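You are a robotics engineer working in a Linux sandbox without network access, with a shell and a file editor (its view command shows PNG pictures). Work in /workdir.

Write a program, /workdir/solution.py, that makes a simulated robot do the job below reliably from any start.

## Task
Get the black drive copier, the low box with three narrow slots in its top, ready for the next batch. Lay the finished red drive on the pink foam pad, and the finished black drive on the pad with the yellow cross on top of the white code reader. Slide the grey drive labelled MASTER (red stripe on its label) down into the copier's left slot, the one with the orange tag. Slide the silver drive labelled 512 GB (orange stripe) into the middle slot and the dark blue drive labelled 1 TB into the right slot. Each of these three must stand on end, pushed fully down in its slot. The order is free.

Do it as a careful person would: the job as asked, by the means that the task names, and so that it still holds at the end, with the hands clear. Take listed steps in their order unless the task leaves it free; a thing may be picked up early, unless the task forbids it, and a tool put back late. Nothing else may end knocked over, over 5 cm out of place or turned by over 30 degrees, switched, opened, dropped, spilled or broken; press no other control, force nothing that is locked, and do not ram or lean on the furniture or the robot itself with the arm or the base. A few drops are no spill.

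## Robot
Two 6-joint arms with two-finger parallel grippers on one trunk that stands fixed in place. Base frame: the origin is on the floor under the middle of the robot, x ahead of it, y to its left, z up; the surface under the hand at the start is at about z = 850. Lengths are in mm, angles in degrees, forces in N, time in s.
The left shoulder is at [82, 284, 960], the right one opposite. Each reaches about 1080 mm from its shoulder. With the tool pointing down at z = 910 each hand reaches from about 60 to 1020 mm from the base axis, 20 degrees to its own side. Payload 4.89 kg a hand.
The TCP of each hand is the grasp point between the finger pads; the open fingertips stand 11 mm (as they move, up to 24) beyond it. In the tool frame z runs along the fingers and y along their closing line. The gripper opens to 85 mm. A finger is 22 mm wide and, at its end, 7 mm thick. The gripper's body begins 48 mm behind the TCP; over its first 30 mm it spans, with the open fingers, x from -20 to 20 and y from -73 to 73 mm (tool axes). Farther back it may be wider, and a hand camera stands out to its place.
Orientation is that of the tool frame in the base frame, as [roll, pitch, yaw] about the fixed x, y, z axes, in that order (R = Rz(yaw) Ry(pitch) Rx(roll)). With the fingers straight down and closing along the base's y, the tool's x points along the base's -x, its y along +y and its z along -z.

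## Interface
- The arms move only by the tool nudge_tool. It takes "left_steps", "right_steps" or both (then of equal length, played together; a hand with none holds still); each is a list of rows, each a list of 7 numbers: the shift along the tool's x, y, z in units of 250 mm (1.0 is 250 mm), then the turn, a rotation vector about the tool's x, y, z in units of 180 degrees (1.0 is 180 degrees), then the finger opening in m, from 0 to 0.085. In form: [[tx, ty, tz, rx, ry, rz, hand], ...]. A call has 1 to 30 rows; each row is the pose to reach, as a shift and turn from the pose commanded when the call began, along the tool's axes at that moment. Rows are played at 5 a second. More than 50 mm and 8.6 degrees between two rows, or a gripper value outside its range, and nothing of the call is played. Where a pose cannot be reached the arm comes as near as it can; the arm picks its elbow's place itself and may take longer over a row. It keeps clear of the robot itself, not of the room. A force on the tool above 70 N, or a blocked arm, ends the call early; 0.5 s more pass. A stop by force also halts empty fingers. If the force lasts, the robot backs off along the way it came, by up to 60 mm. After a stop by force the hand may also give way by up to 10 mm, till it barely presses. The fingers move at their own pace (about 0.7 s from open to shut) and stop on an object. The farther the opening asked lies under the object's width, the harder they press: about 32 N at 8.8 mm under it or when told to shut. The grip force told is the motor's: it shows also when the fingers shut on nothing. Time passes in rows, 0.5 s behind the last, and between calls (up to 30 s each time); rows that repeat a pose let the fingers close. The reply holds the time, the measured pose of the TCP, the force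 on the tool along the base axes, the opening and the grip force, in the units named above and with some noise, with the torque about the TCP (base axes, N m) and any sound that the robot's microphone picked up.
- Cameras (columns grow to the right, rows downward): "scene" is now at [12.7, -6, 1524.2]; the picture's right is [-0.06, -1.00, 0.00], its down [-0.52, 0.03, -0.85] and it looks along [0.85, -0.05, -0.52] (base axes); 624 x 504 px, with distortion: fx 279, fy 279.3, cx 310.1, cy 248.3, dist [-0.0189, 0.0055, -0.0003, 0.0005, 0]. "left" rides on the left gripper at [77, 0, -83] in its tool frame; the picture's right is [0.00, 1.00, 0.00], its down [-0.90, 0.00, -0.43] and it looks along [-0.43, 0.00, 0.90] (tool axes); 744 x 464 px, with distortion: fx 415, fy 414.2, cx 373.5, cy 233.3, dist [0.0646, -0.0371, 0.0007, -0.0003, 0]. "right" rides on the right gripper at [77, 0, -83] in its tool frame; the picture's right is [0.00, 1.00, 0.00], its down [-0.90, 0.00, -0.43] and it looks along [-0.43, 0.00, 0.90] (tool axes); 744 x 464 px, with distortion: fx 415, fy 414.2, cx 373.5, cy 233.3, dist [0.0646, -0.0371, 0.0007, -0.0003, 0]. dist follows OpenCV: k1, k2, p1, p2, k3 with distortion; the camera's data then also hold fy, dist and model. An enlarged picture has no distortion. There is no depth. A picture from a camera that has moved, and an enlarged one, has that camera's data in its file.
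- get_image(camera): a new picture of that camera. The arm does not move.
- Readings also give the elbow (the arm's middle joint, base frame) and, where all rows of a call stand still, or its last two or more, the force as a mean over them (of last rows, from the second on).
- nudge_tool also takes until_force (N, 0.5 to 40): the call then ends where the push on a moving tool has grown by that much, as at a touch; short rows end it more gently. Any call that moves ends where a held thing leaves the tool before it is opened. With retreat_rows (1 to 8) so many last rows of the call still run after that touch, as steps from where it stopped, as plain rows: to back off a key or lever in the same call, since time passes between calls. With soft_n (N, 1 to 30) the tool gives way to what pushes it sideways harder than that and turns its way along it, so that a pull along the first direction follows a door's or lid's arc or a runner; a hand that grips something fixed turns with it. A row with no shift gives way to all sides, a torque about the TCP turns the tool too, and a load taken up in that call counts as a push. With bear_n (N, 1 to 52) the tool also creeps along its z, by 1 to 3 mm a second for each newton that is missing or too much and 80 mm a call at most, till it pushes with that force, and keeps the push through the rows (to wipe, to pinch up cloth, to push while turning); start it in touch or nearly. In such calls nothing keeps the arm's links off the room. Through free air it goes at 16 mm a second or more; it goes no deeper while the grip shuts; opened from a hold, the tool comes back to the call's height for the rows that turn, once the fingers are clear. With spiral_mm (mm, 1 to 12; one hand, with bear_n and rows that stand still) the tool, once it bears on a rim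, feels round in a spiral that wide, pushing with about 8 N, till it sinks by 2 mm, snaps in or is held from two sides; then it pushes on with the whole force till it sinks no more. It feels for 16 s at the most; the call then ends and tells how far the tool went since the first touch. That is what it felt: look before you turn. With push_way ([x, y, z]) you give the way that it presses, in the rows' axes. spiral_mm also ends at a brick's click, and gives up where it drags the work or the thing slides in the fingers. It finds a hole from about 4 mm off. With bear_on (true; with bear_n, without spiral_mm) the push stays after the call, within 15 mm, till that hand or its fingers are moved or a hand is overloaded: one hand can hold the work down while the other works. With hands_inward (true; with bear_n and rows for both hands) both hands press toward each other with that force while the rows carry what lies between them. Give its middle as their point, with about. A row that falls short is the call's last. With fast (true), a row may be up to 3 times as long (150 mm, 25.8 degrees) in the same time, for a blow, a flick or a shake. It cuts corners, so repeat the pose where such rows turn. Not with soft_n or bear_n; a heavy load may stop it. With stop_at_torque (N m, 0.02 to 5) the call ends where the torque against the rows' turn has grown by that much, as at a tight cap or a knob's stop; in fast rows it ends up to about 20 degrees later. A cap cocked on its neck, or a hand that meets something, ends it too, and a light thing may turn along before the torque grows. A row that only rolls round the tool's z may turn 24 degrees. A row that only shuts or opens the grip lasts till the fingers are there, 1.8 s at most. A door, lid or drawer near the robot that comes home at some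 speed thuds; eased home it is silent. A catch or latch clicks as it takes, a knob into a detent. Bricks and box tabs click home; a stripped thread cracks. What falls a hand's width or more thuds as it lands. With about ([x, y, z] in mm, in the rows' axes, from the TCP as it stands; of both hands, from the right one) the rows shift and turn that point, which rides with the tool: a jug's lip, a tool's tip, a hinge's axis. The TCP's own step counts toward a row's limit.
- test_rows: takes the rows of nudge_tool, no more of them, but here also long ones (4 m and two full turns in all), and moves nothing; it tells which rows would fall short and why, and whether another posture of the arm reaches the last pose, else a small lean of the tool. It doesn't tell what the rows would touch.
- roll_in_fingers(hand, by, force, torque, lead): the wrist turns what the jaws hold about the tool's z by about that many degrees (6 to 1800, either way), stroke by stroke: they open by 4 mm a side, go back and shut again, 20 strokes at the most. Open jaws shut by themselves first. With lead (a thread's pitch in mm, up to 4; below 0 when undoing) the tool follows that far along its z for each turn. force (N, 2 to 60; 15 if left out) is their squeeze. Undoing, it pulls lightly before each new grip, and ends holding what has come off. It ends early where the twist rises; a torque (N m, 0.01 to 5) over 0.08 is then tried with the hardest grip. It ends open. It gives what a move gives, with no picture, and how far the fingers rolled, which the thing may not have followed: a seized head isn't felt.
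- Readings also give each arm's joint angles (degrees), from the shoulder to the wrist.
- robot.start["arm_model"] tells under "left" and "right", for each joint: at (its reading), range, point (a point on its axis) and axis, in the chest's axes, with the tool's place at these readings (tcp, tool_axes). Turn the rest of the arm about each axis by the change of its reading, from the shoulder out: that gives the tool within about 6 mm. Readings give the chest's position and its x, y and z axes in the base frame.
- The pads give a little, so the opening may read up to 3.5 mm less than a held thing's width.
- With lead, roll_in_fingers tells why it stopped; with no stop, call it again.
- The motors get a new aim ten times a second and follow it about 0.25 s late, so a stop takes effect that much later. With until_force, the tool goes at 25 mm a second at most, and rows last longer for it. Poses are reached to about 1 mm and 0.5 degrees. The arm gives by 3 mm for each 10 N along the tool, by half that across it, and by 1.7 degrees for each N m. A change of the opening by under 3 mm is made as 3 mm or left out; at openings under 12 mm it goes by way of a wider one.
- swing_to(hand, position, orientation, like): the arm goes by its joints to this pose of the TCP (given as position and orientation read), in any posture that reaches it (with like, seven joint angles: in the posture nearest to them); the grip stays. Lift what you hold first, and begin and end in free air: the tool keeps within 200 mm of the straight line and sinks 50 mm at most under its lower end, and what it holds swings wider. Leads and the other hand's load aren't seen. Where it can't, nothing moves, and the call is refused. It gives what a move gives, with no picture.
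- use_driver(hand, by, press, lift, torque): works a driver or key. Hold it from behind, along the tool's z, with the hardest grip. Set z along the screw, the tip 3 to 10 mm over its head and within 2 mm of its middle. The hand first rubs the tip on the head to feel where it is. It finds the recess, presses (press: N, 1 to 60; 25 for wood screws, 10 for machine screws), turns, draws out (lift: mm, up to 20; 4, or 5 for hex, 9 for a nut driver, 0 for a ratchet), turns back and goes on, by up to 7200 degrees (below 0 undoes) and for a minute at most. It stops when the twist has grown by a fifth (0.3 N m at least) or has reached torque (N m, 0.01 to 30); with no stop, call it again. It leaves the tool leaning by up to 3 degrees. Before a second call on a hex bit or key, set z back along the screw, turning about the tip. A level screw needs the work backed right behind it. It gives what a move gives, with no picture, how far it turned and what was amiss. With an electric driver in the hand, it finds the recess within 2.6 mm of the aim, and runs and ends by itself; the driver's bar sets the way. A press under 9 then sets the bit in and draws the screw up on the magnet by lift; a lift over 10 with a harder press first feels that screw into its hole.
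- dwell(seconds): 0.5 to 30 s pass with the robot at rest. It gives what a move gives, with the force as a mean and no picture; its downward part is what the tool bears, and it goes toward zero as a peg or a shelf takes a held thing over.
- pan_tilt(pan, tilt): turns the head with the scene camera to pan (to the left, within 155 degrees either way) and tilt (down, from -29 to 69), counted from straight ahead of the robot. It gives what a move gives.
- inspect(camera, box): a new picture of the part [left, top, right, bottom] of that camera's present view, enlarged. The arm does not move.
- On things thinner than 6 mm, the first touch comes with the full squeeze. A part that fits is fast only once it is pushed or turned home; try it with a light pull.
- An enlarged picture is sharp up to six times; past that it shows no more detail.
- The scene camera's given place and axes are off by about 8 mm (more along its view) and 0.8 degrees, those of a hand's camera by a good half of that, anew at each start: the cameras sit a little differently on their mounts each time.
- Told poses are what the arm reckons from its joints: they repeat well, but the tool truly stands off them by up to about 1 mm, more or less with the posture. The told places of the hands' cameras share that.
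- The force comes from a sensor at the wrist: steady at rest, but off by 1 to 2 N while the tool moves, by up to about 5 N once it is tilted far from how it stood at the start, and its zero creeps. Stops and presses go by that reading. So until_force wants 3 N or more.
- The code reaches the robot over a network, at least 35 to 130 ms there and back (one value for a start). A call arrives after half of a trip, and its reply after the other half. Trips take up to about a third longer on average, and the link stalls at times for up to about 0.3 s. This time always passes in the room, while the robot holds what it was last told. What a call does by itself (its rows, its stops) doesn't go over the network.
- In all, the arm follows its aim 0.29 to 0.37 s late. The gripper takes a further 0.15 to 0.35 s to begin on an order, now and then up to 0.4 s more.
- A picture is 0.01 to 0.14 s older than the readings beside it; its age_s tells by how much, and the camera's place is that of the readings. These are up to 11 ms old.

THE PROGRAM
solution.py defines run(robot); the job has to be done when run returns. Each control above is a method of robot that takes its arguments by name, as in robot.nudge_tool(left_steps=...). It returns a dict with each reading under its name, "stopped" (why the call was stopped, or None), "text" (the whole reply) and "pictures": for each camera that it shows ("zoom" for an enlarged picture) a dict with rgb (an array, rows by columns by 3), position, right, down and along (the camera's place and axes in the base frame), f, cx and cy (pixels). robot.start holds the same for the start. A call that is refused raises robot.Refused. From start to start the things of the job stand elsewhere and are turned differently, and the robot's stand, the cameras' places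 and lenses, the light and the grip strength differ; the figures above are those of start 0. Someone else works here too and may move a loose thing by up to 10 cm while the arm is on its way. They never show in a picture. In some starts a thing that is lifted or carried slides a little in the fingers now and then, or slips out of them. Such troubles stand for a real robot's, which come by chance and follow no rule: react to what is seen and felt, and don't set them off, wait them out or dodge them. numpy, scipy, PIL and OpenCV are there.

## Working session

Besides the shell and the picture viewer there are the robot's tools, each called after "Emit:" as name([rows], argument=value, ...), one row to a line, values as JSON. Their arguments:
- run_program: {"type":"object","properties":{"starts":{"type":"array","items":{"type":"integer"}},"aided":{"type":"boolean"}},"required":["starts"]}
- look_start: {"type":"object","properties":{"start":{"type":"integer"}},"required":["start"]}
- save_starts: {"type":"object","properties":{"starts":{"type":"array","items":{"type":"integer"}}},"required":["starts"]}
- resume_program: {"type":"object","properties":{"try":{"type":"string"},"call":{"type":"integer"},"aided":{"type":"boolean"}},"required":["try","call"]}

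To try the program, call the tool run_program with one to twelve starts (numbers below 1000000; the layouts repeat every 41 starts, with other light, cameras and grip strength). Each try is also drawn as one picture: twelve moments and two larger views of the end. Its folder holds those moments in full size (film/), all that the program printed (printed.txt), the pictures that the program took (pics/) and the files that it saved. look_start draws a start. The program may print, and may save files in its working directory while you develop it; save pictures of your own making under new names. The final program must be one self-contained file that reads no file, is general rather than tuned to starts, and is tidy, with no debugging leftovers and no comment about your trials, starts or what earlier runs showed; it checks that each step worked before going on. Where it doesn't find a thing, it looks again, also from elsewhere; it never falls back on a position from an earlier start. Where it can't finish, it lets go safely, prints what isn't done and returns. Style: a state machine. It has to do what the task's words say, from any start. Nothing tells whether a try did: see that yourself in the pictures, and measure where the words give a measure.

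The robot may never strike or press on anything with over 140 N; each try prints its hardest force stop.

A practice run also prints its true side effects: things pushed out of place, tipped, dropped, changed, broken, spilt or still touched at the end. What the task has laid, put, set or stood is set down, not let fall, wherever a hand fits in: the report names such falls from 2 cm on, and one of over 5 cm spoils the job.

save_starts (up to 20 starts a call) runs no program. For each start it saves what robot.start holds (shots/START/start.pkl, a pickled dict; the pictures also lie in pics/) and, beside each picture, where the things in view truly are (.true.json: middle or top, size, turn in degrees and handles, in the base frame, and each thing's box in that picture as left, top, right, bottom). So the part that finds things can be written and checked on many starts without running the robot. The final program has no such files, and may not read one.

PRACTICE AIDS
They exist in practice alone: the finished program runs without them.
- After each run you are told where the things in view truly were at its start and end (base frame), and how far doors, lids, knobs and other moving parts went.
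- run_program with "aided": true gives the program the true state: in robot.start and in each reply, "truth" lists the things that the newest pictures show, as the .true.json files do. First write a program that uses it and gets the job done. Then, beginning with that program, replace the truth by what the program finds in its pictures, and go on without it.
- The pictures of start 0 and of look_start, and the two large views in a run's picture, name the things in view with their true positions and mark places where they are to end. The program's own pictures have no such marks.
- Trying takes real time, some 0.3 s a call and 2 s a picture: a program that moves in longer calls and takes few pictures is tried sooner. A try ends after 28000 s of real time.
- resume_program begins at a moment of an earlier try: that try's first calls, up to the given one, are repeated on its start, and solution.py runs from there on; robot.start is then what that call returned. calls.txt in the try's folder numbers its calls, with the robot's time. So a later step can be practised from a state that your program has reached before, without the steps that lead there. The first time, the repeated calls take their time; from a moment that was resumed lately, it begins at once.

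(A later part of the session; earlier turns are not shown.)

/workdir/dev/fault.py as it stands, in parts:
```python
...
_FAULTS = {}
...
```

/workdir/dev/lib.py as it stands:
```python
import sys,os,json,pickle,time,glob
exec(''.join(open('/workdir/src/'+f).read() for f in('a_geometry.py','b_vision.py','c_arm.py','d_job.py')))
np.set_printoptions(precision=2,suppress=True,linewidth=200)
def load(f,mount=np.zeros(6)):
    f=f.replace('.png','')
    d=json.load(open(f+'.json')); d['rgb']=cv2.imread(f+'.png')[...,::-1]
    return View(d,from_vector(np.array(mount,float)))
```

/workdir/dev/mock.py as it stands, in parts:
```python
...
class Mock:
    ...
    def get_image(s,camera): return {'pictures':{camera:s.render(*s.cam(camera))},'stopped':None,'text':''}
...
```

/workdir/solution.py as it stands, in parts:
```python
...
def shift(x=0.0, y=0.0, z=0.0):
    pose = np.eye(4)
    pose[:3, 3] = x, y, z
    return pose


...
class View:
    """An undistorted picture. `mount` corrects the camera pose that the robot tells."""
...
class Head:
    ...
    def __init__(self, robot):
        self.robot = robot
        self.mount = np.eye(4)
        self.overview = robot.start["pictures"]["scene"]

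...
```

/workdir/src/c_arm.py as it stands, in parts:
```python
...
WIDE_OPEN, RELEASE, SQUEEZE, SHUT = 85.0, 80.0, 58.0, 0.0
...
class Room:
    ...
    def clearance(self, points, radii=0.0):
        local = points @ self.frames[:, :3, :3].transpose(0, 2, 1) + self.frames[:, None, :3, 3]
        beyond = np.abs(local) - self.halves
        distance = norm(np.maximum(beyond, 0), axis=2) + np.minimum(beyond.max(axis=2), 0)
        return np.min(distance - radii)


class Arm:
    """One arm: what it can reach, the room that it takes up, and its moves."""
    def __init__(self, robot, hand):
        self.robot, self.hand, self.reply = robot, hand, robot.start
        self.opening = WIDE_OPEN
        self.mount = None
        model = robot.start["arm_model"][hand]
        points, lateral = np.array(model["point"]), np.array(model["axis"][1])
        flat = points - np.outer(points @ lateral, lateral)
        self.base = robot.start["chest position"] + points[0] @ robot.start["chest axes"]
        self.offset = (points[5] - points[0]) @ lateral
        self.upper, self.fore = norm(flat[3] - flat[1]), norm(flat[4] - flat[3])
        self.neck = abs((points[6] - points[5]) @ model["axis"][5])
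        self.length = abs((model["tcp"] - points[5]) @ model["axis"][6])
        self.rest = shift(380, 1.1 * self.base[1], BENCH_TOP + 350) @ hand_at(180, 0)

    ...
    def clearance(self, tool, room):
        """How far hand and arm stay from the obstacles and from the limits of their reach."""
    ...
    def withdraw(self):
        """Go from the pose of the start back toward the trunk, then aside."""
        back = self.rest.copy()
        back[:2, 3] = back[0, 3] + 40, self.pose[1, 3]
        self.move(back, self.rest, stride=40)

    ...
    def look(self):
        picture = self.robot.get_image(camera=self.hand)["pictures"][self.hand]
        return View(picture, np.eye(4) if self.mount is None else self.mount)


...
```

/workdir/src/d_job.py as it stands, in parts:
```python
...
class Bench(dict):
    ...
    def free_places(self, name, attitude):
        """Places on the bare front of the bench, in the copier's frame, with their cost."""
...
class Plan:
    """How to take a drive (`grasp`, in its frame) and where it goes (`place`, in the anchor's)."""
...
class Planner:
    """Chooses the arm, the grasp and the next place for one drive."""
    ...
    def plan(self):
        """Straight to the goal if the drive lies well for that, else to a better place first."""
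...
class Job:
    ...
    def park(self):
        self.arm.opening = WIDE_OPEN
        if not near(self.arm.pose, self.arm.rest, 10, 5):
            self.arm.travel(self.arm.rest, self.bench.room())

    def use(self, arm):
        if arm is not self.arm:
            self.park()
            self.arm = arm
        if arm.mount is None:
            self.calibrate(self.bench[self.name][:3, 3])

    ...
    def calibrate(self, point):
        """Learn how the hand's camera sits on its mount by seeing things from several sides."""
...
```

```bash
cd /workdir && cat src/d_job.py; cat dev/build.sh; cat dev/tail.py
```

```text
# ---------------------------------------------------------------- the bench

SEATED = shift(z=DRIVE[0] / 2 - SLOT_DEPTH) @ UPRIGHT    # from the slot's mouth
SEAT = {name: shift(y=offset) @ SEATED for name, offset in SLOT_OFFSET.items()}
LEFT_SLOT = shift(y=SLOT_OFFSET["master"])
HOME = {"red": "foam", "black": "reader", **dict.fromkeys(SEAT, "copier")}
ON_PAD = {"red": shift(0, 0, (FOAM[2] + DRIVE[2]) / 2), "black": shift(-5, 0, DRIVE[2] / 2)}
PAD_LIMITS = {"red": (62, 45), "black": (58, 74)}
TOPS = BENCH_TOP, COPIER_TOP, READER_TOP


class Bench(dict):
    """The poses of the things, by name, as they were last seen."""

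    def __init__(self):
        super().__init__()
        self.pressed_home = set()

    def room(self, *without):
        boxes = boxes_about(self["copier"], AROUND_COPIER)
        boxes += boxes_about(self["reader"], AROUND_READER)
        sizes = {"foam": FOAM, **dict.fromkeys(DRIVES, DRIVE)}
        return Room(boxes + [(pose, sizes[name]) for name, pose in self.items()
                             if name in sizes and name not in without])

    def depth(self, name):
        """How deep a drive stands in its own slot; 0 if it is elsewhere."""
        if name not in SEAT:
            return 0.0
        pose = inverse(self["copier"] @ shift(y=SLOT_OFFSET[name])) @ self[name]
        is_over = abs(pose[0, 3]) < 12 and abs(pose[1, 3]) < 10 and pose[2, 0] < -0.985
        return max(DRIVE[0] / 2 - pose[2, 3], 0.0) if is_over else 0.0

    def is_done(self, name):
        if name not in self or HOME[name] not in self:
            return False
        if name in SEAT:
            return name in self.pressed_home and self.depth(name) > SLOT_DEPTH - 3.5
        pose = inverse(self[HOME[name]] @ ON_PAD[name]) @ self[name]
        return (np.all(np.abs(corners(pose, DRIVE)[:, :2]) < PAD_LIMITS[name])
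                and abs(pose[2, 3]) < 5 and tilt_of(pose) < 8)

    def is_blocked(self, name):
        """Whether another drive covers this one's slot."""
        if name not in SEAT:
            return False
        above = [(0, SLOT_OFFSET[name] + y, DRIVE[2] / 2) for y in (-35, 0, 35)]
        return self.room(name).clearance(apply(self["copier"], above)) < 0

    def note(self, view, name, seen):
        """Take a sighting's pose, levelled if the drive is seen to lie on a hard top."""
        self[name] = seen.pose
        for top in TOPS:
            level = levelled(seen.pose, top + DRIVE[2] / 2)
            if near(seen.pose, level, min(1 + 8 * view.pixel_size(level), 8), 3.5):
                level[:3, 3] = view.on_level(view.project([seen.pose[:3, 3]]), level[2, 3])[0]
                self[name] = refine(view, seen.pattern, level, LEVEL).pose

    def locate(self, view, name, reach=130):
        """Look for a drive near its last pose and note where it is now."""
        last = self[name]
        if name in SEAT and near(last, self["copier"] @ SEAT[name], 30, 15):
            seen = find_label(view, name, self["copier"] @ SEAT[name], 40, 10, IN_SLOT,
                              LABEL_IN_SLOT)
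            seen = seen if seen and seen.merit > 1.5 else None
        elif tilt_of(last) > 120:
            pose = find_back(view, name, last[:3, 3], reach)
            self[name] = last if pose is None else pose
            return pose is not None
        else:
            seen = find_label(view, name, last, reach)
        if seen:
            self.note(view, name, seen)
        return bool(seen)

    def pick_out(self, view, name, point, reach):
        """Look for a drive that may lie, lean or stand any way, and note where it is."""
        if name in SEAT:
            self[name] = self["copier"] @ SEAT[name]
            if self.locate(view, name) and self.depth(name):
                return True
            del self[name]
        seen = find_tilted_label(view, name, point, reach)
        if seen:
            self.note(view, name, seen)
            return True
        for top in TOPS:
            below = view.on_level(view.project([point]), top + DRIVE[2] / 2)[0]
            pose = find_back(view, name, below, reach)
            if pose is not None and abs(self.room(name).clearance(pose[None, :3, 3]) - 5) < 3:
                self[name] = pose
                return True
        self.pop(name, None)
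        return False

    def free_places(self, name, attitude):
        """Places on the bare front of the bench, in the copier's frame, with their cost."""
        height = BENCH_TOP - COPIER_TOP + corners(attitude, DRIVE)[:, 2].max()
        others = [pose[:2, 3] for other, pose in self.items() if other != name]
        places = []
        for x, y in itertools.product((-330, -370, -410), range(-200, 241, 40)):
            spot = apply(self["copier"], [x, y, 0])[:2]
            if norm(others - spot, axis=1).min() > 135:
                places.append((shift(x, y, height) @ attitude, norm(self[name][:2, 3] - spot) / 30))
        return places


# ---------------------------------------------------------------- planning

class State(Enum):
    SURVEY = auto()
    CHOOSE = auto()
    EXAMINE = auto()
    GRASP = auto()
    LAY = auto()
    INSERT = auto()
    PRESS = auto()
    DRAG = auto()
    RECOVER = auto()
    LET_GO = auto()
    SEARCH = auto()
    CHECK = auto()
    END = auto()


@dataclass
class Plan:
    """How to take a drive (`grasp`, in its frame) and where it goes (`place`, in the anchor's)."""
    arm: Arm
    grasp: np.ndarray
    opening: float
    anchor: str
    place: np.ndarray
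    then: State


def grasps(headings, leans, alongs, side=np.eye(4)):
    """Grasps across a drive's width, each with its cost: upright and central is best."""
    return [(side @ grasp_on_drive(heading, lean, along), (abs(lean) + abs(along)) / 4)
            for heading, lean, along in itertools.product(headings, leans, alongs)]


class Planner:
    """Chooses the arm, the grasp and the next place for one drive."""

    def __init__(self, bench, name, view, arms, failed):
        self.bench, self.name, self.view, self.arms, self.failed = bench, name, view, arms, failed
        self.pose, self.room = bench[name], bench.room(name)

    def plan(self):
        """Straight to the goal if the drive lies well for that, else to a better place first."""
        side, attitude = np.eye(4), turn("z", 180)
        anchor, then, lies_well = HOME[self.name], State.LAY, True
        if tilt_of(self.pose) > 120:
            side = attitude = FLIPPED
            choices = grasps([180], [-45], [20], side)
            anchor, goals = "copier", self.bench.free_places(self.name, UPRIGHT)
        elif self.name in FINISHED:
            choices = grasps((0, 180), (20, 0, -20, -30, -35, -40, -45), (0, 10, 20, -10, -20))
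            angles = (0, 180) if self.name == "red" else (90, 270, 100, 280, 110, 290, 0, 180)
            goals = [(ON_PAD[self.name] @ turn("z", angle), rank // 2)
                     for rank, angle in enumerate(angles)]
        else:
            choices, goals = grasps([0], [45], [-20]), [(SEAT[self.name], 0)]
            then, lies_well = State.INSERT, self.pose[1, 1] < -np.cos(np.radians(50))
        direct = self.best(choices, anchor, goals, then) if lies_well else None
        return direct or self.best(
            grasps((0, 180), (0, 20, -20, 45, -45), (0, 15, -15, 30, -30, 42, -42), side),
            "copier", self.stopovers(attitude, choices, anchor, goals), State.LAY)

    def space(self, arm, tool, rise):
        return min(arm.clearance(shift(z=up) @ tool, self.room) for up in (0, rise))

    def stopovers(self, attitude, choices, anchor, goals):
        """Free places from which an arm can take the drive on to a goal, with their cost."""
        onward = [(rank, arm, grasp) for rank, arm in enumerate(self.arms) for grasp, _ in choices
                  if any(self.space(arm, self.bench[anchor] @ goal @ grasp, 15) > 5
                         for goal, _ in goals)]
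        places = []
        for place, cost in self.bench.free_places(self.name, attitude):
            for rank, arm, grasp in onward:
                if self.space(arm, self.bench["copier"] @ place @ grasp, 35) > 14:
                    places.append((place, cost + 40 * rank))
                    break
        return places

    def finger_room(self, centred):
        """Cost, grasp and opening with which the fingers come down most freely, or None."""
        on_mat = corners(self.pose, DRIVE)[:, 2].max() < BENCH_TOP + DRIVE[2] + 3
        options = []
        for opening, aside, cost in ((81, 0, 0), (76, 0, 3), (77, 1.5, 5), (77, -1.5, 5)):
            grasp = centred @ shift(y=aside)
            marks = apply(self.pose @ grasp, finger_marks(opening, 1.5))
            if self.room.clearance(marks) > 0:
                marks[:, 2] = BENCH_TOP
                covered = 1 - mat_share(self.view, marks) if on_mat else 0
                options.append((cost + 40 * covered, grasp, opening))
        return min(options, key=lambda option: option[0], default=None)

    def best(self, choices, anchor, places, then):
        best, most = None, -np.inf
        for centred, awkwardness in choices:
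            tool = self.pose @ centred
            fingers = self.finger_room(centred) if tilt_of(tool) > 122 else None
            if fingers is None:
                continue
            tightness, grasp, opening = fingers
            failures = sum(near(tool, other, 8, 10) for other in self.failed)
            for rank, arm in enumerate(self.arms):
                space = self.space(arm, tool, 35)
                merit = min(space, 20) - awkwardness - tightness - 30 * failures - 40 * rank
                for place, cost in places:
                    if space < 5 or merit - cost + 20 <= most:
                        continue
                    spare = self.space(arm, self.bench[anchor] @ place @ grasp, 15)
                    if spare > 5 and merit - cost + min(spare, 20) > most:
                        most = merit - cost + min(spare, 20)
                        best = Plan(arm, grasp, opening, anchor, place, then)
        return best


# ---------------------------------------------------------------- the job

GAZES = (0, 44), (20, 40), (-20, 40)
WORK_AREA = (680, 0, BENCH_TOP), (440, 1000, 0)    # middle and size of what the arms can reach
TRIES_PER_DRIVE = 14
MOST_SETBACKS = 30


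class Job:
    """The state machine. Each state is a method that returns the next state."""

    def __init__(self, robot):
        self.robot = robot
        self.head = Head(robot)
        self.arms = [Arm(robot, "left"), Arm(robot, "right")]
        self.bench = Bench()
        self.tries = dict.fromkeys(DRIVES, 0)
        self.failed_grasps = []
        self.name = None    # the drive being dealt with
        self.plan = None
        self.load = None    # its pose in the tool frame, from the grip to the release
        self.detours = 0    # setbacks since that grip

    def run(self):
        handlers = {State.SURVEY: self.survey, State.CHOOSE: self.choose,
                    State.EXAMINE: self.examine, State.GRASP: self.grasp, State.LAY: self.lay,
                    State.INSERT: self.insert, State.PRESS: self.press, State.DRAG: self.drag,
                    State.RECOVER: self.recover, State.LET_GO: self.let_go,
                    State.SEARCH: self.search, State.CHECK: self.check}
        state, setbacks = State.SURVEY, 0
        while state is not State.END:
            try:
                state = handlers[state]()
            except (Setback, self.robot.Refused) as setback:
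                print(f"{state.name} ({self.name or 'bench'}): {setback}")
                setbacks += 1
                if setbacks >= MOST_SETBACKS:
                    self.tries = dict.fromkeys(DRIVES, TRIES_PER_DRIVE)
                is_hopeless = state is State.SURVEY or setbacks > MOST_SETBACKS + 3
                state = State.END if is_hopeless else State.RECOVER
        undone = [name for name in DRIVES if not self.bench.is_done(name)]
        print(f"Not in place: {', '.join(undone)}" if undone else "All five drives are in place.")

    # -- steps that several states share

    def pending(self):
        return [name for name in DRIVES if self.tries[name] < TRIES_PER_DRIVE
                and not self.bench.is_done(name) and not self.bench.is_blocked(name)]

    def park(self):
        self.arm.opening = WIDE_OPEN
        if not near(self.arm.pose, self.arm.rest, 10, 5):
            self.arm.travel(self.arm.rest, self.bench.room())

    def use(self, arm):
        if arm is not self.arm:
            self.park()
            self.arm = arm
        if arm.mount is None:
            self.calibrate(self.bench[self.name][:3, 3])

    def look_at(self, point, **how):
        room = self.bench.room()
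        tool = self.arm.viewpoint(point, room, **how)
        self.arm.opening = WIDE_OPEN
        self.arm.travel(tool, room)
        return self.arm.look()

    def look_at_drive(self):
        pose = self.bench[self.name]
        if 25 < tilt_of(pose) < 120:
            return self.look_at(pose[:3, 3], lean=15 - tilt_of(pose) / 2,
                                heading=np.degrees(np.arctan2(pose[1, 2], pose[0, 2])))
        return self.look_at(pose[:3, 3])

    def calibrate(self, point):
        """Learn how the hand's camera sits on its mount by seeing things from several sides."""
        top = apply(self.bench["copier"], [-20, 30, 0])
        seen = []
        for at, distance, heading, lean in ((point, 270, 135, 10), (point, 270, 230, 10),
                                            (point, 170, 180, 15), (top, 260, 200, -15),
                                            (top, 200, 160, -25)):
            view = self.look_at(at, distance=distance, heading=heading, lean=lean)
            found = [(name, find_label(view, name, self.bench[name], 60, 10))
                     for name in DRIVES if name in self.bench]
            found.append(("tag", find(view, TAGGED_SLOT, self.bench["copier"] @ LEFT_SLOT,
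                                      60, 10, LOOSE)))
            seen += [(name, one) for name, one in found if one and one.support > 0.8
                     and view.shows(apply(one.pose, one.pattern.points)).all()]
        places = {}
        for name, one in sorted(seen, key=lambda item: item[1].merit):
            levels = [levelled(one.pose, height + one.pattern.height) for height in TOPS[:2]]
            places.update({name: level for level in levels if near(one.pose, level, 11, 4)})
        seen = [(name, one) for name, one in seen
                if name in places and near(one.pose, places[name], 20, 5)]
        if len(seen) < len(places) + 1:
            raise Setback("too little was seen to calibrate the camera")
        self.arm.mount, places = adjust((5, 5, 6, 0.6, 0.6, 0.6), seen, places, RESTING)
        return places

    def find_landmark(self, wide, pattern, height):
        """A close view from the head, and the sighting in it, of a mark on a level top."""
< truncated lines 325-432 >
...ER_TOP)
            reader_view, cross = self.find_landmark(wide, CROSS, READER_TOP)
            if tag and cross:
                break
        else:
            raise Setback("the copier or the reader was not found")
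        bench = self.bench
        bench["copier"] = levelled(tag.pose, COPIER_TOP) @ inverse(LEFT_SLOT)
        bench["reader"] = levelled(cross.pose, READER_TOP)
        middle = apply(bench["copier"], [-150, 90, -50])
        view = self.head.look(middle, (380, 560, 0))
        seen = {"tag": tag}
        for name in DRIVES:
            top = COPIER_TOP if name in FINISHED else BENCH_TOP
            one = find_label(view, name, shift(*middle[:2], top + DRIVE[2] / 2), 320)
            if one:
                seen[name], bench[name] = one, one.pose
        loose = [bench[name][:3, 3] for name in SEAT if name in bench]
        places = self.calibrate(np.mean(loose or [middle], axis=0))
        self.head.mount, _ = adjust((10, 10, 14, 1, 1, 1),
                                    [item for item in seen.items() if item[0] in places], places)
        for name, one in seen.items():
            places.setdefault(name, one.told @ self.head.mount @ inverse(one.told) @ one.pose)
        bench["copier"] = levelled(places.pop("tag"), COPIER_TOP) @ inverse(LEFT_SLOT)
        bench.update(places)
        spot = reader_view.project([cross.pose[:3, 3]])
        for earlier in (view, reader_view):
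            earlier.pose = earlier.told @ self.head.mount
        bench["reader"] = (shift(*reader_view.on_level(spot, READER_TOP)[0])
                           @ turn("z", yaw_of(cross.pose)))
        foam = find_foam(view)
        if foam is not None:
            bench["foam"] = foam
        return State.CHOOSE

    def choose(self):
        """Take up the first drive that is not yet in place."""
        if not self.pending():
            return State.CHECK
        self.name = self.pending()[0]
        self.tries[self.name] += 1
        is_known = self.name in self.bench and HOME[self.name] in self.bench
        return State.EXAMINE if is_known else State.SEARCH

    def examine(self):
        """Look at the drive from close by and decide what to do with it."""
        bench, name, before = self.bench, self.name, self.bench[self.name]
        view = self.look_at_drive()
        if not bench.locate(view, name) and not bench.pick_out(view, name, before[:3, 3], 60):
            bench[name] = before
            return State.SEARCH
        for other in self.pending():
            if other != name and other in bench and view.shows(corners(bench[other], DRIVE)).all():
                bench.locate(view, other)
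        if bench.is_done(name) or apart(before, bench[name])[0] > 40:
            return State.CHOOSE
        if bench.depth(name) > 3:
            return State.PRESS
        self.plan = Planner(bench, name, view, self.arms, self.failed_grasps).plan()
        return State.GRASP if self.plan else State.DRAG

    def grasp(self):
        """See that the drive is still there, grip it and lift it."""
        bench, name, plan = self.bench, self.name, self.plan
        self.use(plan.arm)
        arm, planned = self.arm, bench[name]
        arm.opening = plan.opening
        arm.travel(shift(z=35) @ planned @ plan.grasp, bench.room())
        if tilt_of(planned) < 120 and not (bench.locate(arm.look(), name)
                                           and near(planned, bench[name], 6, 6)):
            self.failed_grasps.append(planned @ plan.grasp)
            return State.CHOOSE
        tool = bench[name] @ plan.grasp
        arm.move(shift(z=28) @ tool)
        arm.feel(tool, 6, stride=5)
        if arm.pose[2, 3] < tool[2, 3] + 2.5:
            arm.grip(SQUEEZE)
        if not arm.holds_drive or abs(arm.width - DRIVE[1]) > 4:
            self.failed_grasps.append(tool)
            arm.grip(plan.opening)
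            raise Setback("the fingers did not get the drive")
        self.load = inverse(arm.pose) @ bench[name]
        self.load[1, 3] = 0
        self.detours = 0
        self.lift()
        return plan.then

    def lay(self):
        """Lower the drive onto its place till it touches, and let go."""
        arm, plan = self.arm, self.plan
        if plan.anchor == "foam":
            self.track_foam()
        goal = self.bench[plan.anchor] @ plan.place
        self.carry(goal, 18)
        if self.locate_in_hand(arm.look()):
            arm.move(self.tool_for(goal, 8))
        touched = arm.feel(self.tool_for(goal, -10), 5)
        if not touched or abs((arm.pose @ self.load)[2, 3] - goal[2, 3]) > 10:
            raise Setback("the drive did not come to rest where it should")
        return State.CHOOSE if self.release() else State.SEARCH

    def insert(self):
        """Find the slot's mouth with the drive's end, then slide the drive down."""
        arm, bench, name = self.arm, self.bench, self.name
        self.carry(bench["copier"] @ SEAT[name], SLOT_DEPTH + 25)
        for ahead, left, force in ((0, 0, 12), (0, 0, 18), (1.8, 0, 12), (-1.8, 0, 12),
                                   (0, 2, 12), (0, -2, 12)):
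            seat = shift(ahead, left) @ self.line_up()
            arm.move(self.tool_for(seat, SLOT_DEPTH + 5))
            arm.feel(self.tool_for(seat, SLOT_DEPTH - 7 - GIVE * force), force, stride=2)
            is_seen = self.locate_in_hand(arm.look())
            if is_seen and (arm.pose @ self.load)[2, 3] < seat[2, 3] + SLOT_DEPTH - 3.5:
                break
            arm.move(shift(z=22) @ arm.pose, stride=8)
        else:
            raise Setback("the drive does not enter its slot")
        arm.feel(self.tool_for(seat, -8), 22)
        if not self.release():
            return State.SEARCH
        return State.PRESS if bench.depth(name) > 3 else State.CHOOSE

    def press(self):
        """Push a drive that stands in its slot all the way down with the shut fingers."""
        arm, bench, name = self.arm, self.bench, self.name
        end = [-DRIVE[0] / 2, 0, 0]
        top, seated = apply(bench[name], end), apply(bench["copier"] @ SEAT[name], end)
        self.touch(top, top[2] - seated[2])
        if arm.feel(shift(*(seated - top) * (0.5, 0.5, 1)) @ shift(z=-30) @ arm.pose, 35):
            bench.pressed_home.add(name)
        arm.move(shift(z=25) @ arm.pose)
        return State.CHOOSE if bench.locate(self.look_at_drive(), name) else State.SEARCH

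    def drag(self):
        """Draw a drive that leaves no room for a grip toward the open bench, by its top."""
        arm, pose, room = self.arm, self.bench[self.name], self.bench.room(self.name)
        middle = pose[:3, 3]
        body = corners(pose, DRIVE * (1, 1, 0))
        for heading in (180, 140, 220, 90, 270, 0):
            way = (self.bench["copier"] @ turn("z", heading))[:3, 0] * 40
            is_clear = min(room.clearance(body + share * way) for share in (0.3, 0.6, 1)) > -2
            is_borne = room.clearance(middle[None] + 1.4 * way) < room.clearance(middle[None]) + 15
            if is_clear and is_borne:
                break
        else:
            raise Setback("there is no room to take or shift the drive")
        self.touch(middle + np.sign(pose[2, 2]) * pose[:3, 2] * DRIVE[2] / 2)
        bearing = shift(z=-4) @ arm.pose
        arm.move(bearing, shift(*way) @ bearing, stride=5)
        self.bench[self.name] = shift(*way) @ pose
        arm.move(shift(z=30) @ arm.pose)
        return State.CHOOSE

    def recover(self):
        """After a setback: take a held drive to the bench, or get the empty hand clear."""
        arm, bench, name = self.arm, self.bench, self.name
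        room = bench.room(name)
        if self.load is None or not arm.holds_drive:
            is_lost = self.load is not None
            if is_lost:
                bench[name], self.load = arm.pose @ self.load, None
            if arm.opening == SQUEEZE:
                arm.grip(WIDE_OPEN)
            if not near(arm.pose, arm.rest, 10, 5):
                arm.back_off(room)
            return State.SEARCH if is_lost else State.CHOOSE
        self.detours += 1
        if self.detours > 3:
            return State.LET_GO
        self.lift()
        grasp = inverse(self.load)
        places = [option for heading in (180, 0, 90, 270) for side in (np.eye(4), FLIPPED)
                  for option in bench.free_places(name, turn("z", heading) @ side)]
        for place, _ in sorted(places, key=lambda option: option[1]):
            if (not near(place, self.plan.place, 60, 180)
                    and arm.clearance(bench["copier"] @ place @ grasp, room) > 10):
                self.plan = Plan(arm, grasp, RELEASE, "copier", place, State.LAY)
                return State.LAY
        return State.LET_GO

    def let_go(self):
        """Lower the held drive till it rests on something, and open the fingers."""
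        arm = self.arm
        height = corners(arm.pose @ self.load, DRIVE)[:, 2].min() - BENCH_TOP
        arm.feel(shift(z=-height - 15) @ arm.pose, 4)
        return State.CHOOSE if self.release() else State.SEARCH

    def search(self):
        """Look for the drive, or its pad, near its last place and then all over the bench."""
        bench, name = self.bench, self.name
        hint = bench.get(name, bench["copier"])[:3, 3].copy()
        hint[2] = min(hint[2], COPIER_TOP - 20)
        for view, point, reach in self.search_views(hint):
            if HOME[name] not in bench:
                foam = find_foam(view)
                if foam is not None:
                    bench["foam"] = foam
                    return State.CHOOSE
            elif bench.pick_out(view, name, point, reach):
                spot = bench[name][:3, 3]
                is_parked = near(self.arm.pose, self.arm.rest, 10, 5)
                closer = self.head.look(spot, (180, 180, 60)) if is_parked else view
                if bench.pick_out(closer, name, spot, 30):
                    return State.CHOOSE
        self.tries[name] = TRIES_PER_DRIVE
        return State.CHOOSE

    def check(self):
        """With the hands clear, see that each drive is still where it was put."""
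        bench = self.bench
        self.park()
        for name in filter(bench.is_done, DRIVES):
            measured = bench[name]
            view = self.head.look(measured[:3, 3], (240, 280, 60))
            if bench.locate(view, name) and view.offset(measured, bench[name]) < 8:
                bench[name] = measured
            else:
                del bench[name]
            foam = find_foam(view, bench["foam"]) if name == "red" else None
            if foam is not None and not near(foam, bench["foam"], 10, 10):
                bench["foam"] = foam
        return State.CHOOSE if self.pending() else State.END


def run(robot):
    Job(robot).run()
cd /workdir; cat src/a_geometry.py src/b_vision.py src/c_arm.py src/d_job.py > solution.py
for f in "$@"; do cat dev/$f.py >> solution.py; done
python3 -c "import solution" && wc -l solution.py


# ======== development logging
import time as _t, sys as _sys
np.set_printoptions(precision=1, suppress=True, linewidth=200)
class _Proxy:
    def __init__(s, r):
        s._r = r; s.start = r.start; s.Refused = r.Refused; s.truth = []; s.n = 0; s.time = 0; s._keep(r.start)
    def _keep(s, r):
        t = r.get('truth')
        if t and r.get('pictures'): s.truth = t['things'] if isinstance(t, dict) else t
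    def __getattr__(s, k):
        f = getattr(s._r, k)
        def g(**kw):
            r = f(**kw); s.n += 1; s._keep(r); s.time = r.get('time_s', s.time)
            if k == 'nudge_tool':
                h = 'left' if 'left_steps' in kw else 'right'
                extra = [l for l in r['text'].split('\n') if not l.startswith(('left', 'right', 'chest', 'head', 'time', 'stops so far'))]
                print(f" #{s.n} t{s.time} {h[0]} n{len(kw[h+'_steps'])} {r[h+'_position']} {r[h+'_orientation']} F{r[h+'_contact_force']} g{r[h+'_grip_width']}/{r[h+'_grip_force']}", {a: b for a, b in kw.items() if 'steps' not in a} or '', ' | '.join(extra).replace('the force on the tool changed by as much as was asked; the commanded pose now lies on the row\'s line, as far along as the tool got', 'touch'))
            else: print(f" #{s.n} {k} {kw}")
            return r
        return g
def _err(pose, kind='solid-state drive'):
    T = [t for t in _P.truth if t['name'] == kind]
    if not T: return ''
    t = min(T, key=lambda t: norm(np.array(t.get('centre', t.get('top')))[:2] - pose[:2, 3]))
    c = np.array(t.get('centre', t.get('top')))
    return f"err {pose[:3,3]-c} tyaw {t.get('yaw')} ttilt {t.get('tilt')}"
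def _fmt(p): return f"{p[:3,3]} yaw {yaw_of(p):.1f} tilt {np.degrees(np.arccos(np.clip(p[2,2],-1,1))):.1f}"
_fl, _f, _ff, _adj = find_label, find, find_foam, adjust
def find_label(view, name, *a, **k):
    s = _fl(view, name, *a, **k)
    print('    label', name, 'None' if s is None else f"{_fmt(s.pose)} like {s.likeness:.2f} sup {s.support:.2f} {_err(s.pose)}")
    return s
def find(view, pattern, *a, **k):
    s = _f(view, pattern, *a, **k)
    n = {id(SLOT): 'slot', id(TAGGED_SLOT): 'tag', id(CROSS): 'cross'}.get(id(pattern), 'other')
    print('    find', n, 'None' if s is None else f"{_fmt(s.pose)} like {s.likeness:.2f} sup {s.support:.2f} {_err(s.pose, 'code reader pad' if n=='cross' else 'solid-state drive' if n=='other' else 'drive copier source slot')}")
    return s
def find_foam(*a, **k):
    p = _ff(*a, **k); print('    foam', None if p is None else _fmt(p) + ' ' + _err(p, 'antistatic foam pad')); return p
_fb = find_back
def find_back(*a, **k):
    p = _fb(*a, **k); print('    back', None if p is None else _fmt(p) + ' ' + _err(p)); return p
def adjust(*a):
    t = _t.time(); r = _adj(*a); print('    adjust', to_vector(r[0]).round(2).tolist(), 'secs', round(_t.time() - t, 1), {n: _err(p)[:22] for n, p in r[1].items() if n!='tag'}); return r
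def _wrap(n):
    f = getattr(Job, n)
    def g(s, *a, **k):
        print('STATE:', n, s.name, 't', _P.time); t = _t.process_time()
        r = f(s, *a, **k)
        if n == 'examine' and r is State.GRASP: print('    plan', s.plan.arm.hand, to_vector(s.plan.grasp @ turn('x', 180)), s.plan.opening, s.plan.anchor, _fmt(s.plan.place), 'cpu', round(_t.process_time() - t, 1))
        if n == 'survey': print('    bench', {k: _fmt(p) for k, p in s.bench.items()})
        return r
    setattr(Job, n, g)
for _n in [s.name.lower() for s in State if s is not State.END]: _wrap(_n)
_lih = Job.locate_in_hand
def _lih2(s, *a, **k):
    b = s.load.copy(); r = _lih(s, *a, **k); print('    inhand change', to_vector(inverse(b) @ s.load)); return r
Job.locate_in_hand = _lih2
def run(robot):
    global _P
    _P = _Proxy(robot)
    import io, contextlib, traceback
    with open('log.txt', 'w') as f, contextlib.redirect_stdout(f):
        try: Job(_P).run()
        except Exception: traceback.print_exc(file=f)
    print(''.join(l for l in open('log.txt') if not l.startswith((' #', '    ', 'STATE')))[-900:])
```

```bash
cd /workdir && sed -n 320,440p src/d_job.py
```

```text
        self.arm.mount, places = adjust((5, 5, 6, 0.6, 0.6, 0.6), seen, places, RESTING)
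        return places

    def find_landmark(self, wide, pattern, height):
        """A close view from the head, and the sighting in it, of a mark on a level top."""
        middle = shift(*WORK_AREA[0][:2], height)
        for _, guess in matches(wide, pattern, middle, 560, range(-20, 21, 10), 2)[:3]:
            view = self.head.look(guess[:3, 3], (220, 300, 0))
            seen = find(view, pattern, guess, 30, 10, LOOSE)
            if seen:
                return view, seen
        return None, None

    def locate_in_hand(self, view):
        """Measure how the drive sits in the fingers; it may have slid or swung about them."""
        pivot = shift(z=fingertip(DRIVE[1]))
        for swing in (0, 12, -12, 25, -25):
            guess = self.arm.pose @ pivot @ turn("y", swing) @ inverse(pivot) @ self.load
            seen = find(view, LABEL[self.name], guess, 30, 10, HELD)
            if seen and seen.support > (0.68 if view.facing(seen.pose) > 0.3 else 0.85):
                self.load = inverse(self.arm.pose) @ seen.pose
                return True
        return False

    def tool_for(self, goal, up):
        """The tool pose that holds the drive so far above its goal."""
        tool = goal @ inverse(self.load)
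        if self.arm.clearance(tool, self.bench.room(self.name)) < -3:
            raise Setback("there is no room for the hand at the goal")
        return shift(z=up) @ tool

    def carry(self, goal, up):
        self.arm.travel(self.tool_for(goal, up), self.bench.room(self.name), self.load)

    def lift(self):
        """Raise the held drive off what it rests on, or out of a slot."""
        sunk = -self.bench.room(self.name).clearance(corners(self.arm.pose @ self.load, DRIVE))
        self.arm.move(shift(z=18 + max(sunk, -17)) @ self.arm.pose, stride=8)
        self.locate_in_hand(self.arm.look())

    def release(self):
        """Let go of the drive; return whether it is then seen where it was put."""
        self.bench[self.name], self.load = self.arm.pose @ self.load, None
        self.arm.grip(RELEASE)
        self.arm.back_off(self.bench.room(self.name))
        return (self.bench.locate(self.arm.look(), self.name, 40)
                or self.bench.locate(self.look_at_drive(), self.name, 40))

    def track_foam(self):
        """Look at the foam pad past the held drive till it is seen where it was expected."""
        for aside, up in ((75, 50), (-75, 60), (110, 130), (75, 50)):
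            last = self.bench["foam"]
            self.carry(last @ shift(0, aside, up) @ self.plan.place, 0)
            view = self.arm.look()
            self.locate_in_hand(view)
            found = find_foam(view, last)
            if found is not None:
                self.bench["foam"] = found
                if near(last, found, 8, 6):
                    return
        del self.bench["foam"]
        raise Setback("the foam pad is not where it was")

    def line_up(self):
        """Hang the drive over its slot by sight; return its seat as seen from there."""
        slot = self.bench["copier"] @ shift(y=SLOT_OFFSET[self.name])
        for _ in range(4):
            view = self.arm.look()
            if not self.locate_in_hand(view):
                raise Setback("the drive is not seen in the fingers")
            seen = find(view, SLOT, slot, 6, 0)
            if seen and seen.support > 0.75 and abs(seen.pose[2, 3] - COPIER_TOP) < 1.5:
                slot = levelled(seen.pose, seen.pose[2, 3])
            seat = slot @ SEATED
            above = self.tool_for(seat, SLOT_DEPTH + 14)
            if near(self.arm.pose, above, 4, 2):
                break
            self.arm.move(above)
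        return seat

    def touch(self, point, depth=0.0):
        """Set the shut fingers down on a point of the drive."""
        tool = self.arm.fingertips_on(point, self.bench.room(self.name), depth)
        self.arm.opening = SHUT
        self.arm.travel(shift(z=20) @ tool, self.bench.room())
        if not self.arm.feel(shift(z=-12) @ tool, 5):
            raise Setback("the fingertips missed the drive")

    def search_views(self, hint):
        """Yield a view, and the point and reach to search in it, from one side after another."""
        tiles = apply(self.bench["copier"], [(u, v, -50) for u in (-280, 0)
                                             for v in (80, -200, 360, -480)])
        self.park()
        for point in [hint, *tiles]:
            yield self.head.look(point, (380, 440, 60)), point, 190
        for point in [hint, *tiles[[0, 1, 4, 5]]]:
            for heading in (180, 100, 260):
                try:
                    self.arm.viewpoint(point, self.bench.room(), 330, heading, 0)
                except Setback:
                    continue
                yield self.look_at(point, distance=330, heading=heading, lean=0), point, 190

    # -- states

    def survey(self):
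        """Clear the head's view, find the things, and calibrate the cameras on them."""
        for arm in self.arms:
            arm.withdraw()
        for gaze in GAZES:
            self.head.turn_to(*gaze)
            wide = self.head.look(*WORK_AREA)
            _, tag = self.find_landmark(wide, TAGGED_SLOT, COPIER_TOP)
            reader_view, cross = self.find_landmark(wide, CROSS, READER_TOP)
            if tag and cross:
                break
        else:
            raise Setback("the copier or the reader was not found")
        bench = self.bench
        bench["copier"] = levelled(tag.pose, COPIER_TOP) @ inverse(LEFT_SLOT)
        bench["reader"] = levelled(cross.pose, READER_TOP)
```

```bash
cd /workdir && cat dev/fault.py; cat dev/t_reach.py; cat dev/st.py; cat dev/pics.py; ls runs | tail -20
```

```text
# ======== development fault injection
_FAULTS = {}
_ins = Job.insert
def _insert(s):
    f = _FAULTS.get(s.name)
    if not f: return _ins(s)
    pose, touch = f.pop(0)
    print('FAULT drop', s.name, _fmt(pose))
    goal = s.bench['copier'] @ pose
    s.carry(goal, 15)
    if touch: s.arm.feel(s.tool_for(goal, -10), 4)
    s.arm.grip(WIDE_OPEN)
    s.arm.opening = SQUEEZE
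    raise Setback('injected')
Job.insert = _insert
_run = run
def run(robot):
    k = round(robot.start['pictures']['scene']['f'] * 10)
    print('key', k)
    _FAULTS.update(_CASES.get(k, {}))
    if _FAULTS.get('right'):
        _pl = Planner.__init__
        def _init(s, bench, name, view, arms, failed): _pl(s, bench, name, view, arms[::-1] if name in _FAULTS['right'] else arms, failed)
        Planner.__init__ = _init
    _run(robot)
def _up(x, y, z, lean, yaw=0): return shift(x, y, z) @ turn('ZY', [yaw, lean]) @ shift(z=50) @ UPRIGHT
_CASES = {
 2790: dict(silver=[(_up(-300, 100, -80, -14), True)], blue=[(_up(-300, 60, -80, -14, 35), True)], master=[(_up(-280, 160, -80, -14, -30), True)]),
 3278: dict(silver=[(_up(-140, 100, -10, 30), False)], blue=[(_up(-50, -60, 10, 8), False)], master=[(_up(-75, 120, 10, 15), False)], right=['black']),
 3342: dict(silver=[(_up(-120, 60, 0, 20), False)], blue=[(_up(-180, -40, -20, 35), False)], master=[(_up(-22, 110, 10, 0), False)], right=['black', 'red']),
}
exec(open('/workdir/dev/lib.py').read())
import types
def layout(n):
    th=json.load(open(f'/workdir/shots/{n}/pics/000_scene.true.json'))['things']
    T=sorted([t for t in th if t['name']=='solid-state drive'],key=lambda t:(t['centre'][2],t['centre'][1]))
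    if len(T)<5: return None
    b=Bench(); b.update({k:shift(*t['centre'])@shift(z=-.25)@turn('z',t['yaw']) for k,t in zip(('blue','silver','master','black','red'),T)})
    C=shift(*T[4]['centre'][:2],930)@turn('z',T[4]['yaw']+90); b['copier']=C; b['reader']=C@shift(-171,-414,-18); b['foam']=C@shift(-195,-105,-67.5)
    return b
mat_share=lambda *a:1.0
if __name__=='__main__':
  for n in range(28):
    b=layout(n)
    if b is None: continue
    r=types.SimpleNamespace(start=pickle.load(open(f'shots/{n}/start.pkl','rb')))
    out=[]
    for name in ('red','black'):
        for h in ('left','right'):
            a=Arm(r,h); P=Planner(b,name,None,[a],[]); p=P.plan()
            out.append(f"{name} {h[0]}: "+('None' if p is None else f"{p.anchor} lean {180-tilt_of(p.grasp):.0f} {P.space(a,b[name]@p.grasp,35):.0f}/{P.space(a,b[p.anchor]@p.place@p.grasp,15):.0f}"))
        b['red']=b['foam']@ON_PAD['red']
    print(n,b['copier'][:2,3],round(yaw_of(b['copier'])),' | '.join(out))
import sys,re
for d in sys.argv[1:]:
    L=open(d+'/log.txt').read().split('\n'); out=[]; cur=None
    for l in L:
        if l.startswith('STATE:'):
            _,s,n,_,t=l.split()
            if s=='choose': continue
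            if n!=cur: out.append(f'\n  {n}@{t}:'); cur=n
            out.append({'examine':'e','grasp':'g','lay':'L','insert':'I'}.get(s,s.upper()))
        elif l and not l.startswith(' '): out.append('<'+l[:70]+'>')
        elif 'inhand change' in l:
            v=[abs(float(x)) for x in re.findall(r'-?\d+\.\d*(?:e[-+]\d+)?',l)]
            if max(v)>3: out.append('~%.0fmm%.0f°'%(max(v[:3]),max(v[3:])))
        elif l.startswith('    plan right'): out.append('RIGHT')
    print(d,' '.join(out))
import sys,re,glob,os
def picmap(d):
    """call number -> picture file"""
    calls=[int(m.group(1)) for l in open(d+'/log.txt') if (m:=re.match(r' #(\d+) (get_image|inspect)',l))]
    fs=[f[:-4] for f in sorted(glob.glob(d+'/pics/*.png')) if not os.path.basename(f).startswith('000')]
    return dict(zip(calls,fs))
if __name__=='__main__':
    m=picmap(sys.argv[1]); print(' '.join(m[int(k)]+'.png' for k in sys.argv[2:]))
008_start0
009_start0
010_start0
011_start0
012_start0
013_start0
014_start1
014_start2
014_start21
014_start3
014_start9
015_start1
015_start17
015_start4
015_start5
015_start6
015_start9
016_start0
016_start12
016_start15
```

```bash
cd /workdir && cp -r src src_v3 && python3 - <<'EOF'
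import re
p='src/d_job.py'; s=open(p).read()
def rep(a,b,n=1):
    global s
    assert s.count(a)==n,(a,s.count(a))
    s=s.replace(a,b)
rep('''    arm: Arm
    grasp''','''    grasp''')
rep('''    """Chooses the arm, the grasp and the next place for one drive."""

    def __init__(self, bench, name, view, arms, failed):
        self.bench, self.name, self.view, self.arms, self.failed = bench, name, view, arms, failed
''','''    """Chooses the grasp and the next place for one drive."""

    def __init__(self, bench, name, view, arm, failed):
        self.bench, self.name, self.view, self.arm, self.failed = bench, name, view, arm, failed
''')
rep('''    def space(self, arm, tool, rise):
        return min(arm.clearance(shift(z=up) @ tool, self.room) for up in (0, rise))

    def stopovers(self, attitude, choices, anchor, goals):
        """Free places from which an arm can take the drive on to a goal, with their cost."""
        onward = [(rank, arm, grasp) for rank, arm in enumerate(self.arms) for grasp, _ in choices
                  if any(self.space(arm, self.bench[anchor] @ goal @ grasp, 15) > 5
                         for goal, _ in goals)]
        places = []
        for place, cost in self.bench.free_places(self.name, attitude):
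            for rank, arm, grasp in onward:
                if self.space(arm, self.bench["copier"] @ place @ grasp, 35) > 14:
                    places.append((place, cost + 40 * rank))
                    break
        return places
''','''    def space(self, tool, rise):
        return min(self.arm.clearance(shift(z=up) @ tool, self.room) for up in (0, rise))

    def stopovers(self, attitude, choices, anchor, goals):
        """Free places from which the drive can be taken on to a goal, with their cost."""
        onward = [grasp for grasp, _ in choices
                  if any(self.space(self.bench[anchor] @ goal @ grasp, 15) > 5 for goal, _ in goals)]
        return [(place, cost) for place, cost in self.bench.free_places(self.name, attitude)
                if any(self.space(self.bench["copier"] @ place @ one, 35) > 14 for one in onward)]
''')
rep('''            for rank, arm in enumerate(self.arms):
                space = self.space(arm, tool, 35)
                merit = min(space, 20) - awkwardness - tightness - 30 * failures - 40 * rank
                for place, cost in places:
                    if space < 5 or merit - cost + 20 <= most:
                        continue
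                    spare = self.space(arm, self.bench[anchor] @ place @ grasp, 15)
                    if spare > 5 and merit - cost + min(spare, 20) > most:
                        most = merit - cost + min(spare, 20)
                        best = Plan(arm, grasp, opening, anchor, place, then)
''','''            space = self.space(tool, 35)
            merit = min(space, 20) - awkwardness - tightness - 30 * failures
            for place, cost in places:
                if space < 5 or merit - cost + 20 <= most:
                    continue
                spare = self.space(self.bench[anchor] @ place @ grasp, 15)
                if spare > 5 and merit - cost + min(spare, 20) > most:
                    most = merit - cost + min(spare, 20)
                    best = Plan(grasp, opening, anchor, place, then)
''')
rep('''        self.arms = [Arm(robot, "left"), Arm(robot, "right")]
        self.arm = self.arms[0]
''','''        self.arm = Arm(robot, "left")
''')
rep('''    def use(self, arm):
        if arm is not self.arm:
            self.park()
            self.arm = arm
        if arm.mount is None:
            self.calibrate(self.bench[self.name][:3, 3])

''','')
rep('''        for arm in self.arms:
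            arm.withdraw()
''','''        self.arm.withdraw()
        Arm(self.robot, "right").withdraw()
''')
rep("Planner(bench, name, view, self.arms, self.failed_grasps)","Planner(bench, name, view, self.arm, self.failed_grasps)")
rep('''        bench, name, plan = self.bench, self.name, self.plan
        self.use(plan.arm)
        arm, planned = self.arm, bench[name]
''','''        arm, bench, name, plan = self.arm, self.bench, self.name, self.plan
        planned = bench[name]
''')
rep('Plan(arm, grasp, RELEASE,','Plan(grasp, RELEASE,')
rep("what the arms can reach","what the arm can reach")
open(p,'w').write(s)
p='src/c_arm.py'; s=open(p).read()
rep("        self.mount = None\n","        self.mount = np.eye(4)\n")
rep('''        picture = self.robot.get_image(camera=self.hand)["pictures"][self.hand]
        return View(picture, np.eye(4) if self.mount is None else self.mount)
''','''        return View(self.robot.get_image(camera=self.hand)["pictures"][self.hand], self.mount)
''')
open(p,'w').write(s)
p='dev/tail.py'; s=open(p).read(); rep("s.plan.arm.hand, ",""); open(p,'w').write(s)
p='dev/fault.py'; s=open(p).read()
s=re.sub(r"    if _FAULTS.get\('right'\):\n(        .*\n)+","",s); open(p,'w').write(s)
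p='dev/t_reach.py'; s=open(p).read()
s=s.replace("('left','right')","('left',)").replace("None,[a],[]","None,a,[]").replace("P.space(a,","P.space(")
open(p,'w').write(s)
EOF
grep -n "arms\|\.use(" src/*.py dev/t_mock.py; sh dev/build.sh && awk 'length>100{print FILENAME": "FNR": "length}' solution.py; timeout 400 python3 dev/t_mock.py 7 21 2>&1 | tail -12
```

```text
src/c_arm.py:1:# ---------------------------------------------------------------- arms
1408 solution.py
solution.py: 945: 101
All five drives are in place.
== 7 ok [] [] t 230 calls 120 pics 65 minclear 14.3 cpu 29
All five drives are in place.
== 21 ok [] [] t 243 calls 121 pics 65 minclear 11.9 cpu 28
```

```bash
cd /workdir && python3 - <<'EOF'
p='src/d_job.py'; s=open(p).read()
a='''        onward = [grasp for grasp, _ in choices
                  if any(self.space(self.bench[anchor] @ goal @ grasp, 15) > 5 for goal, _ in goals)]
'''
b='''        onward = [one for one, _ in choices
                  if any(self.space(self.bench[anchor] @ goal @ one, 15) > 5 for goal, _ in goals)]
'''
assert a in s; open(p,'w').write(s.replace(a,b))
EOF
sh dev/build.sh tail
```

```text
1476 solution.py
```

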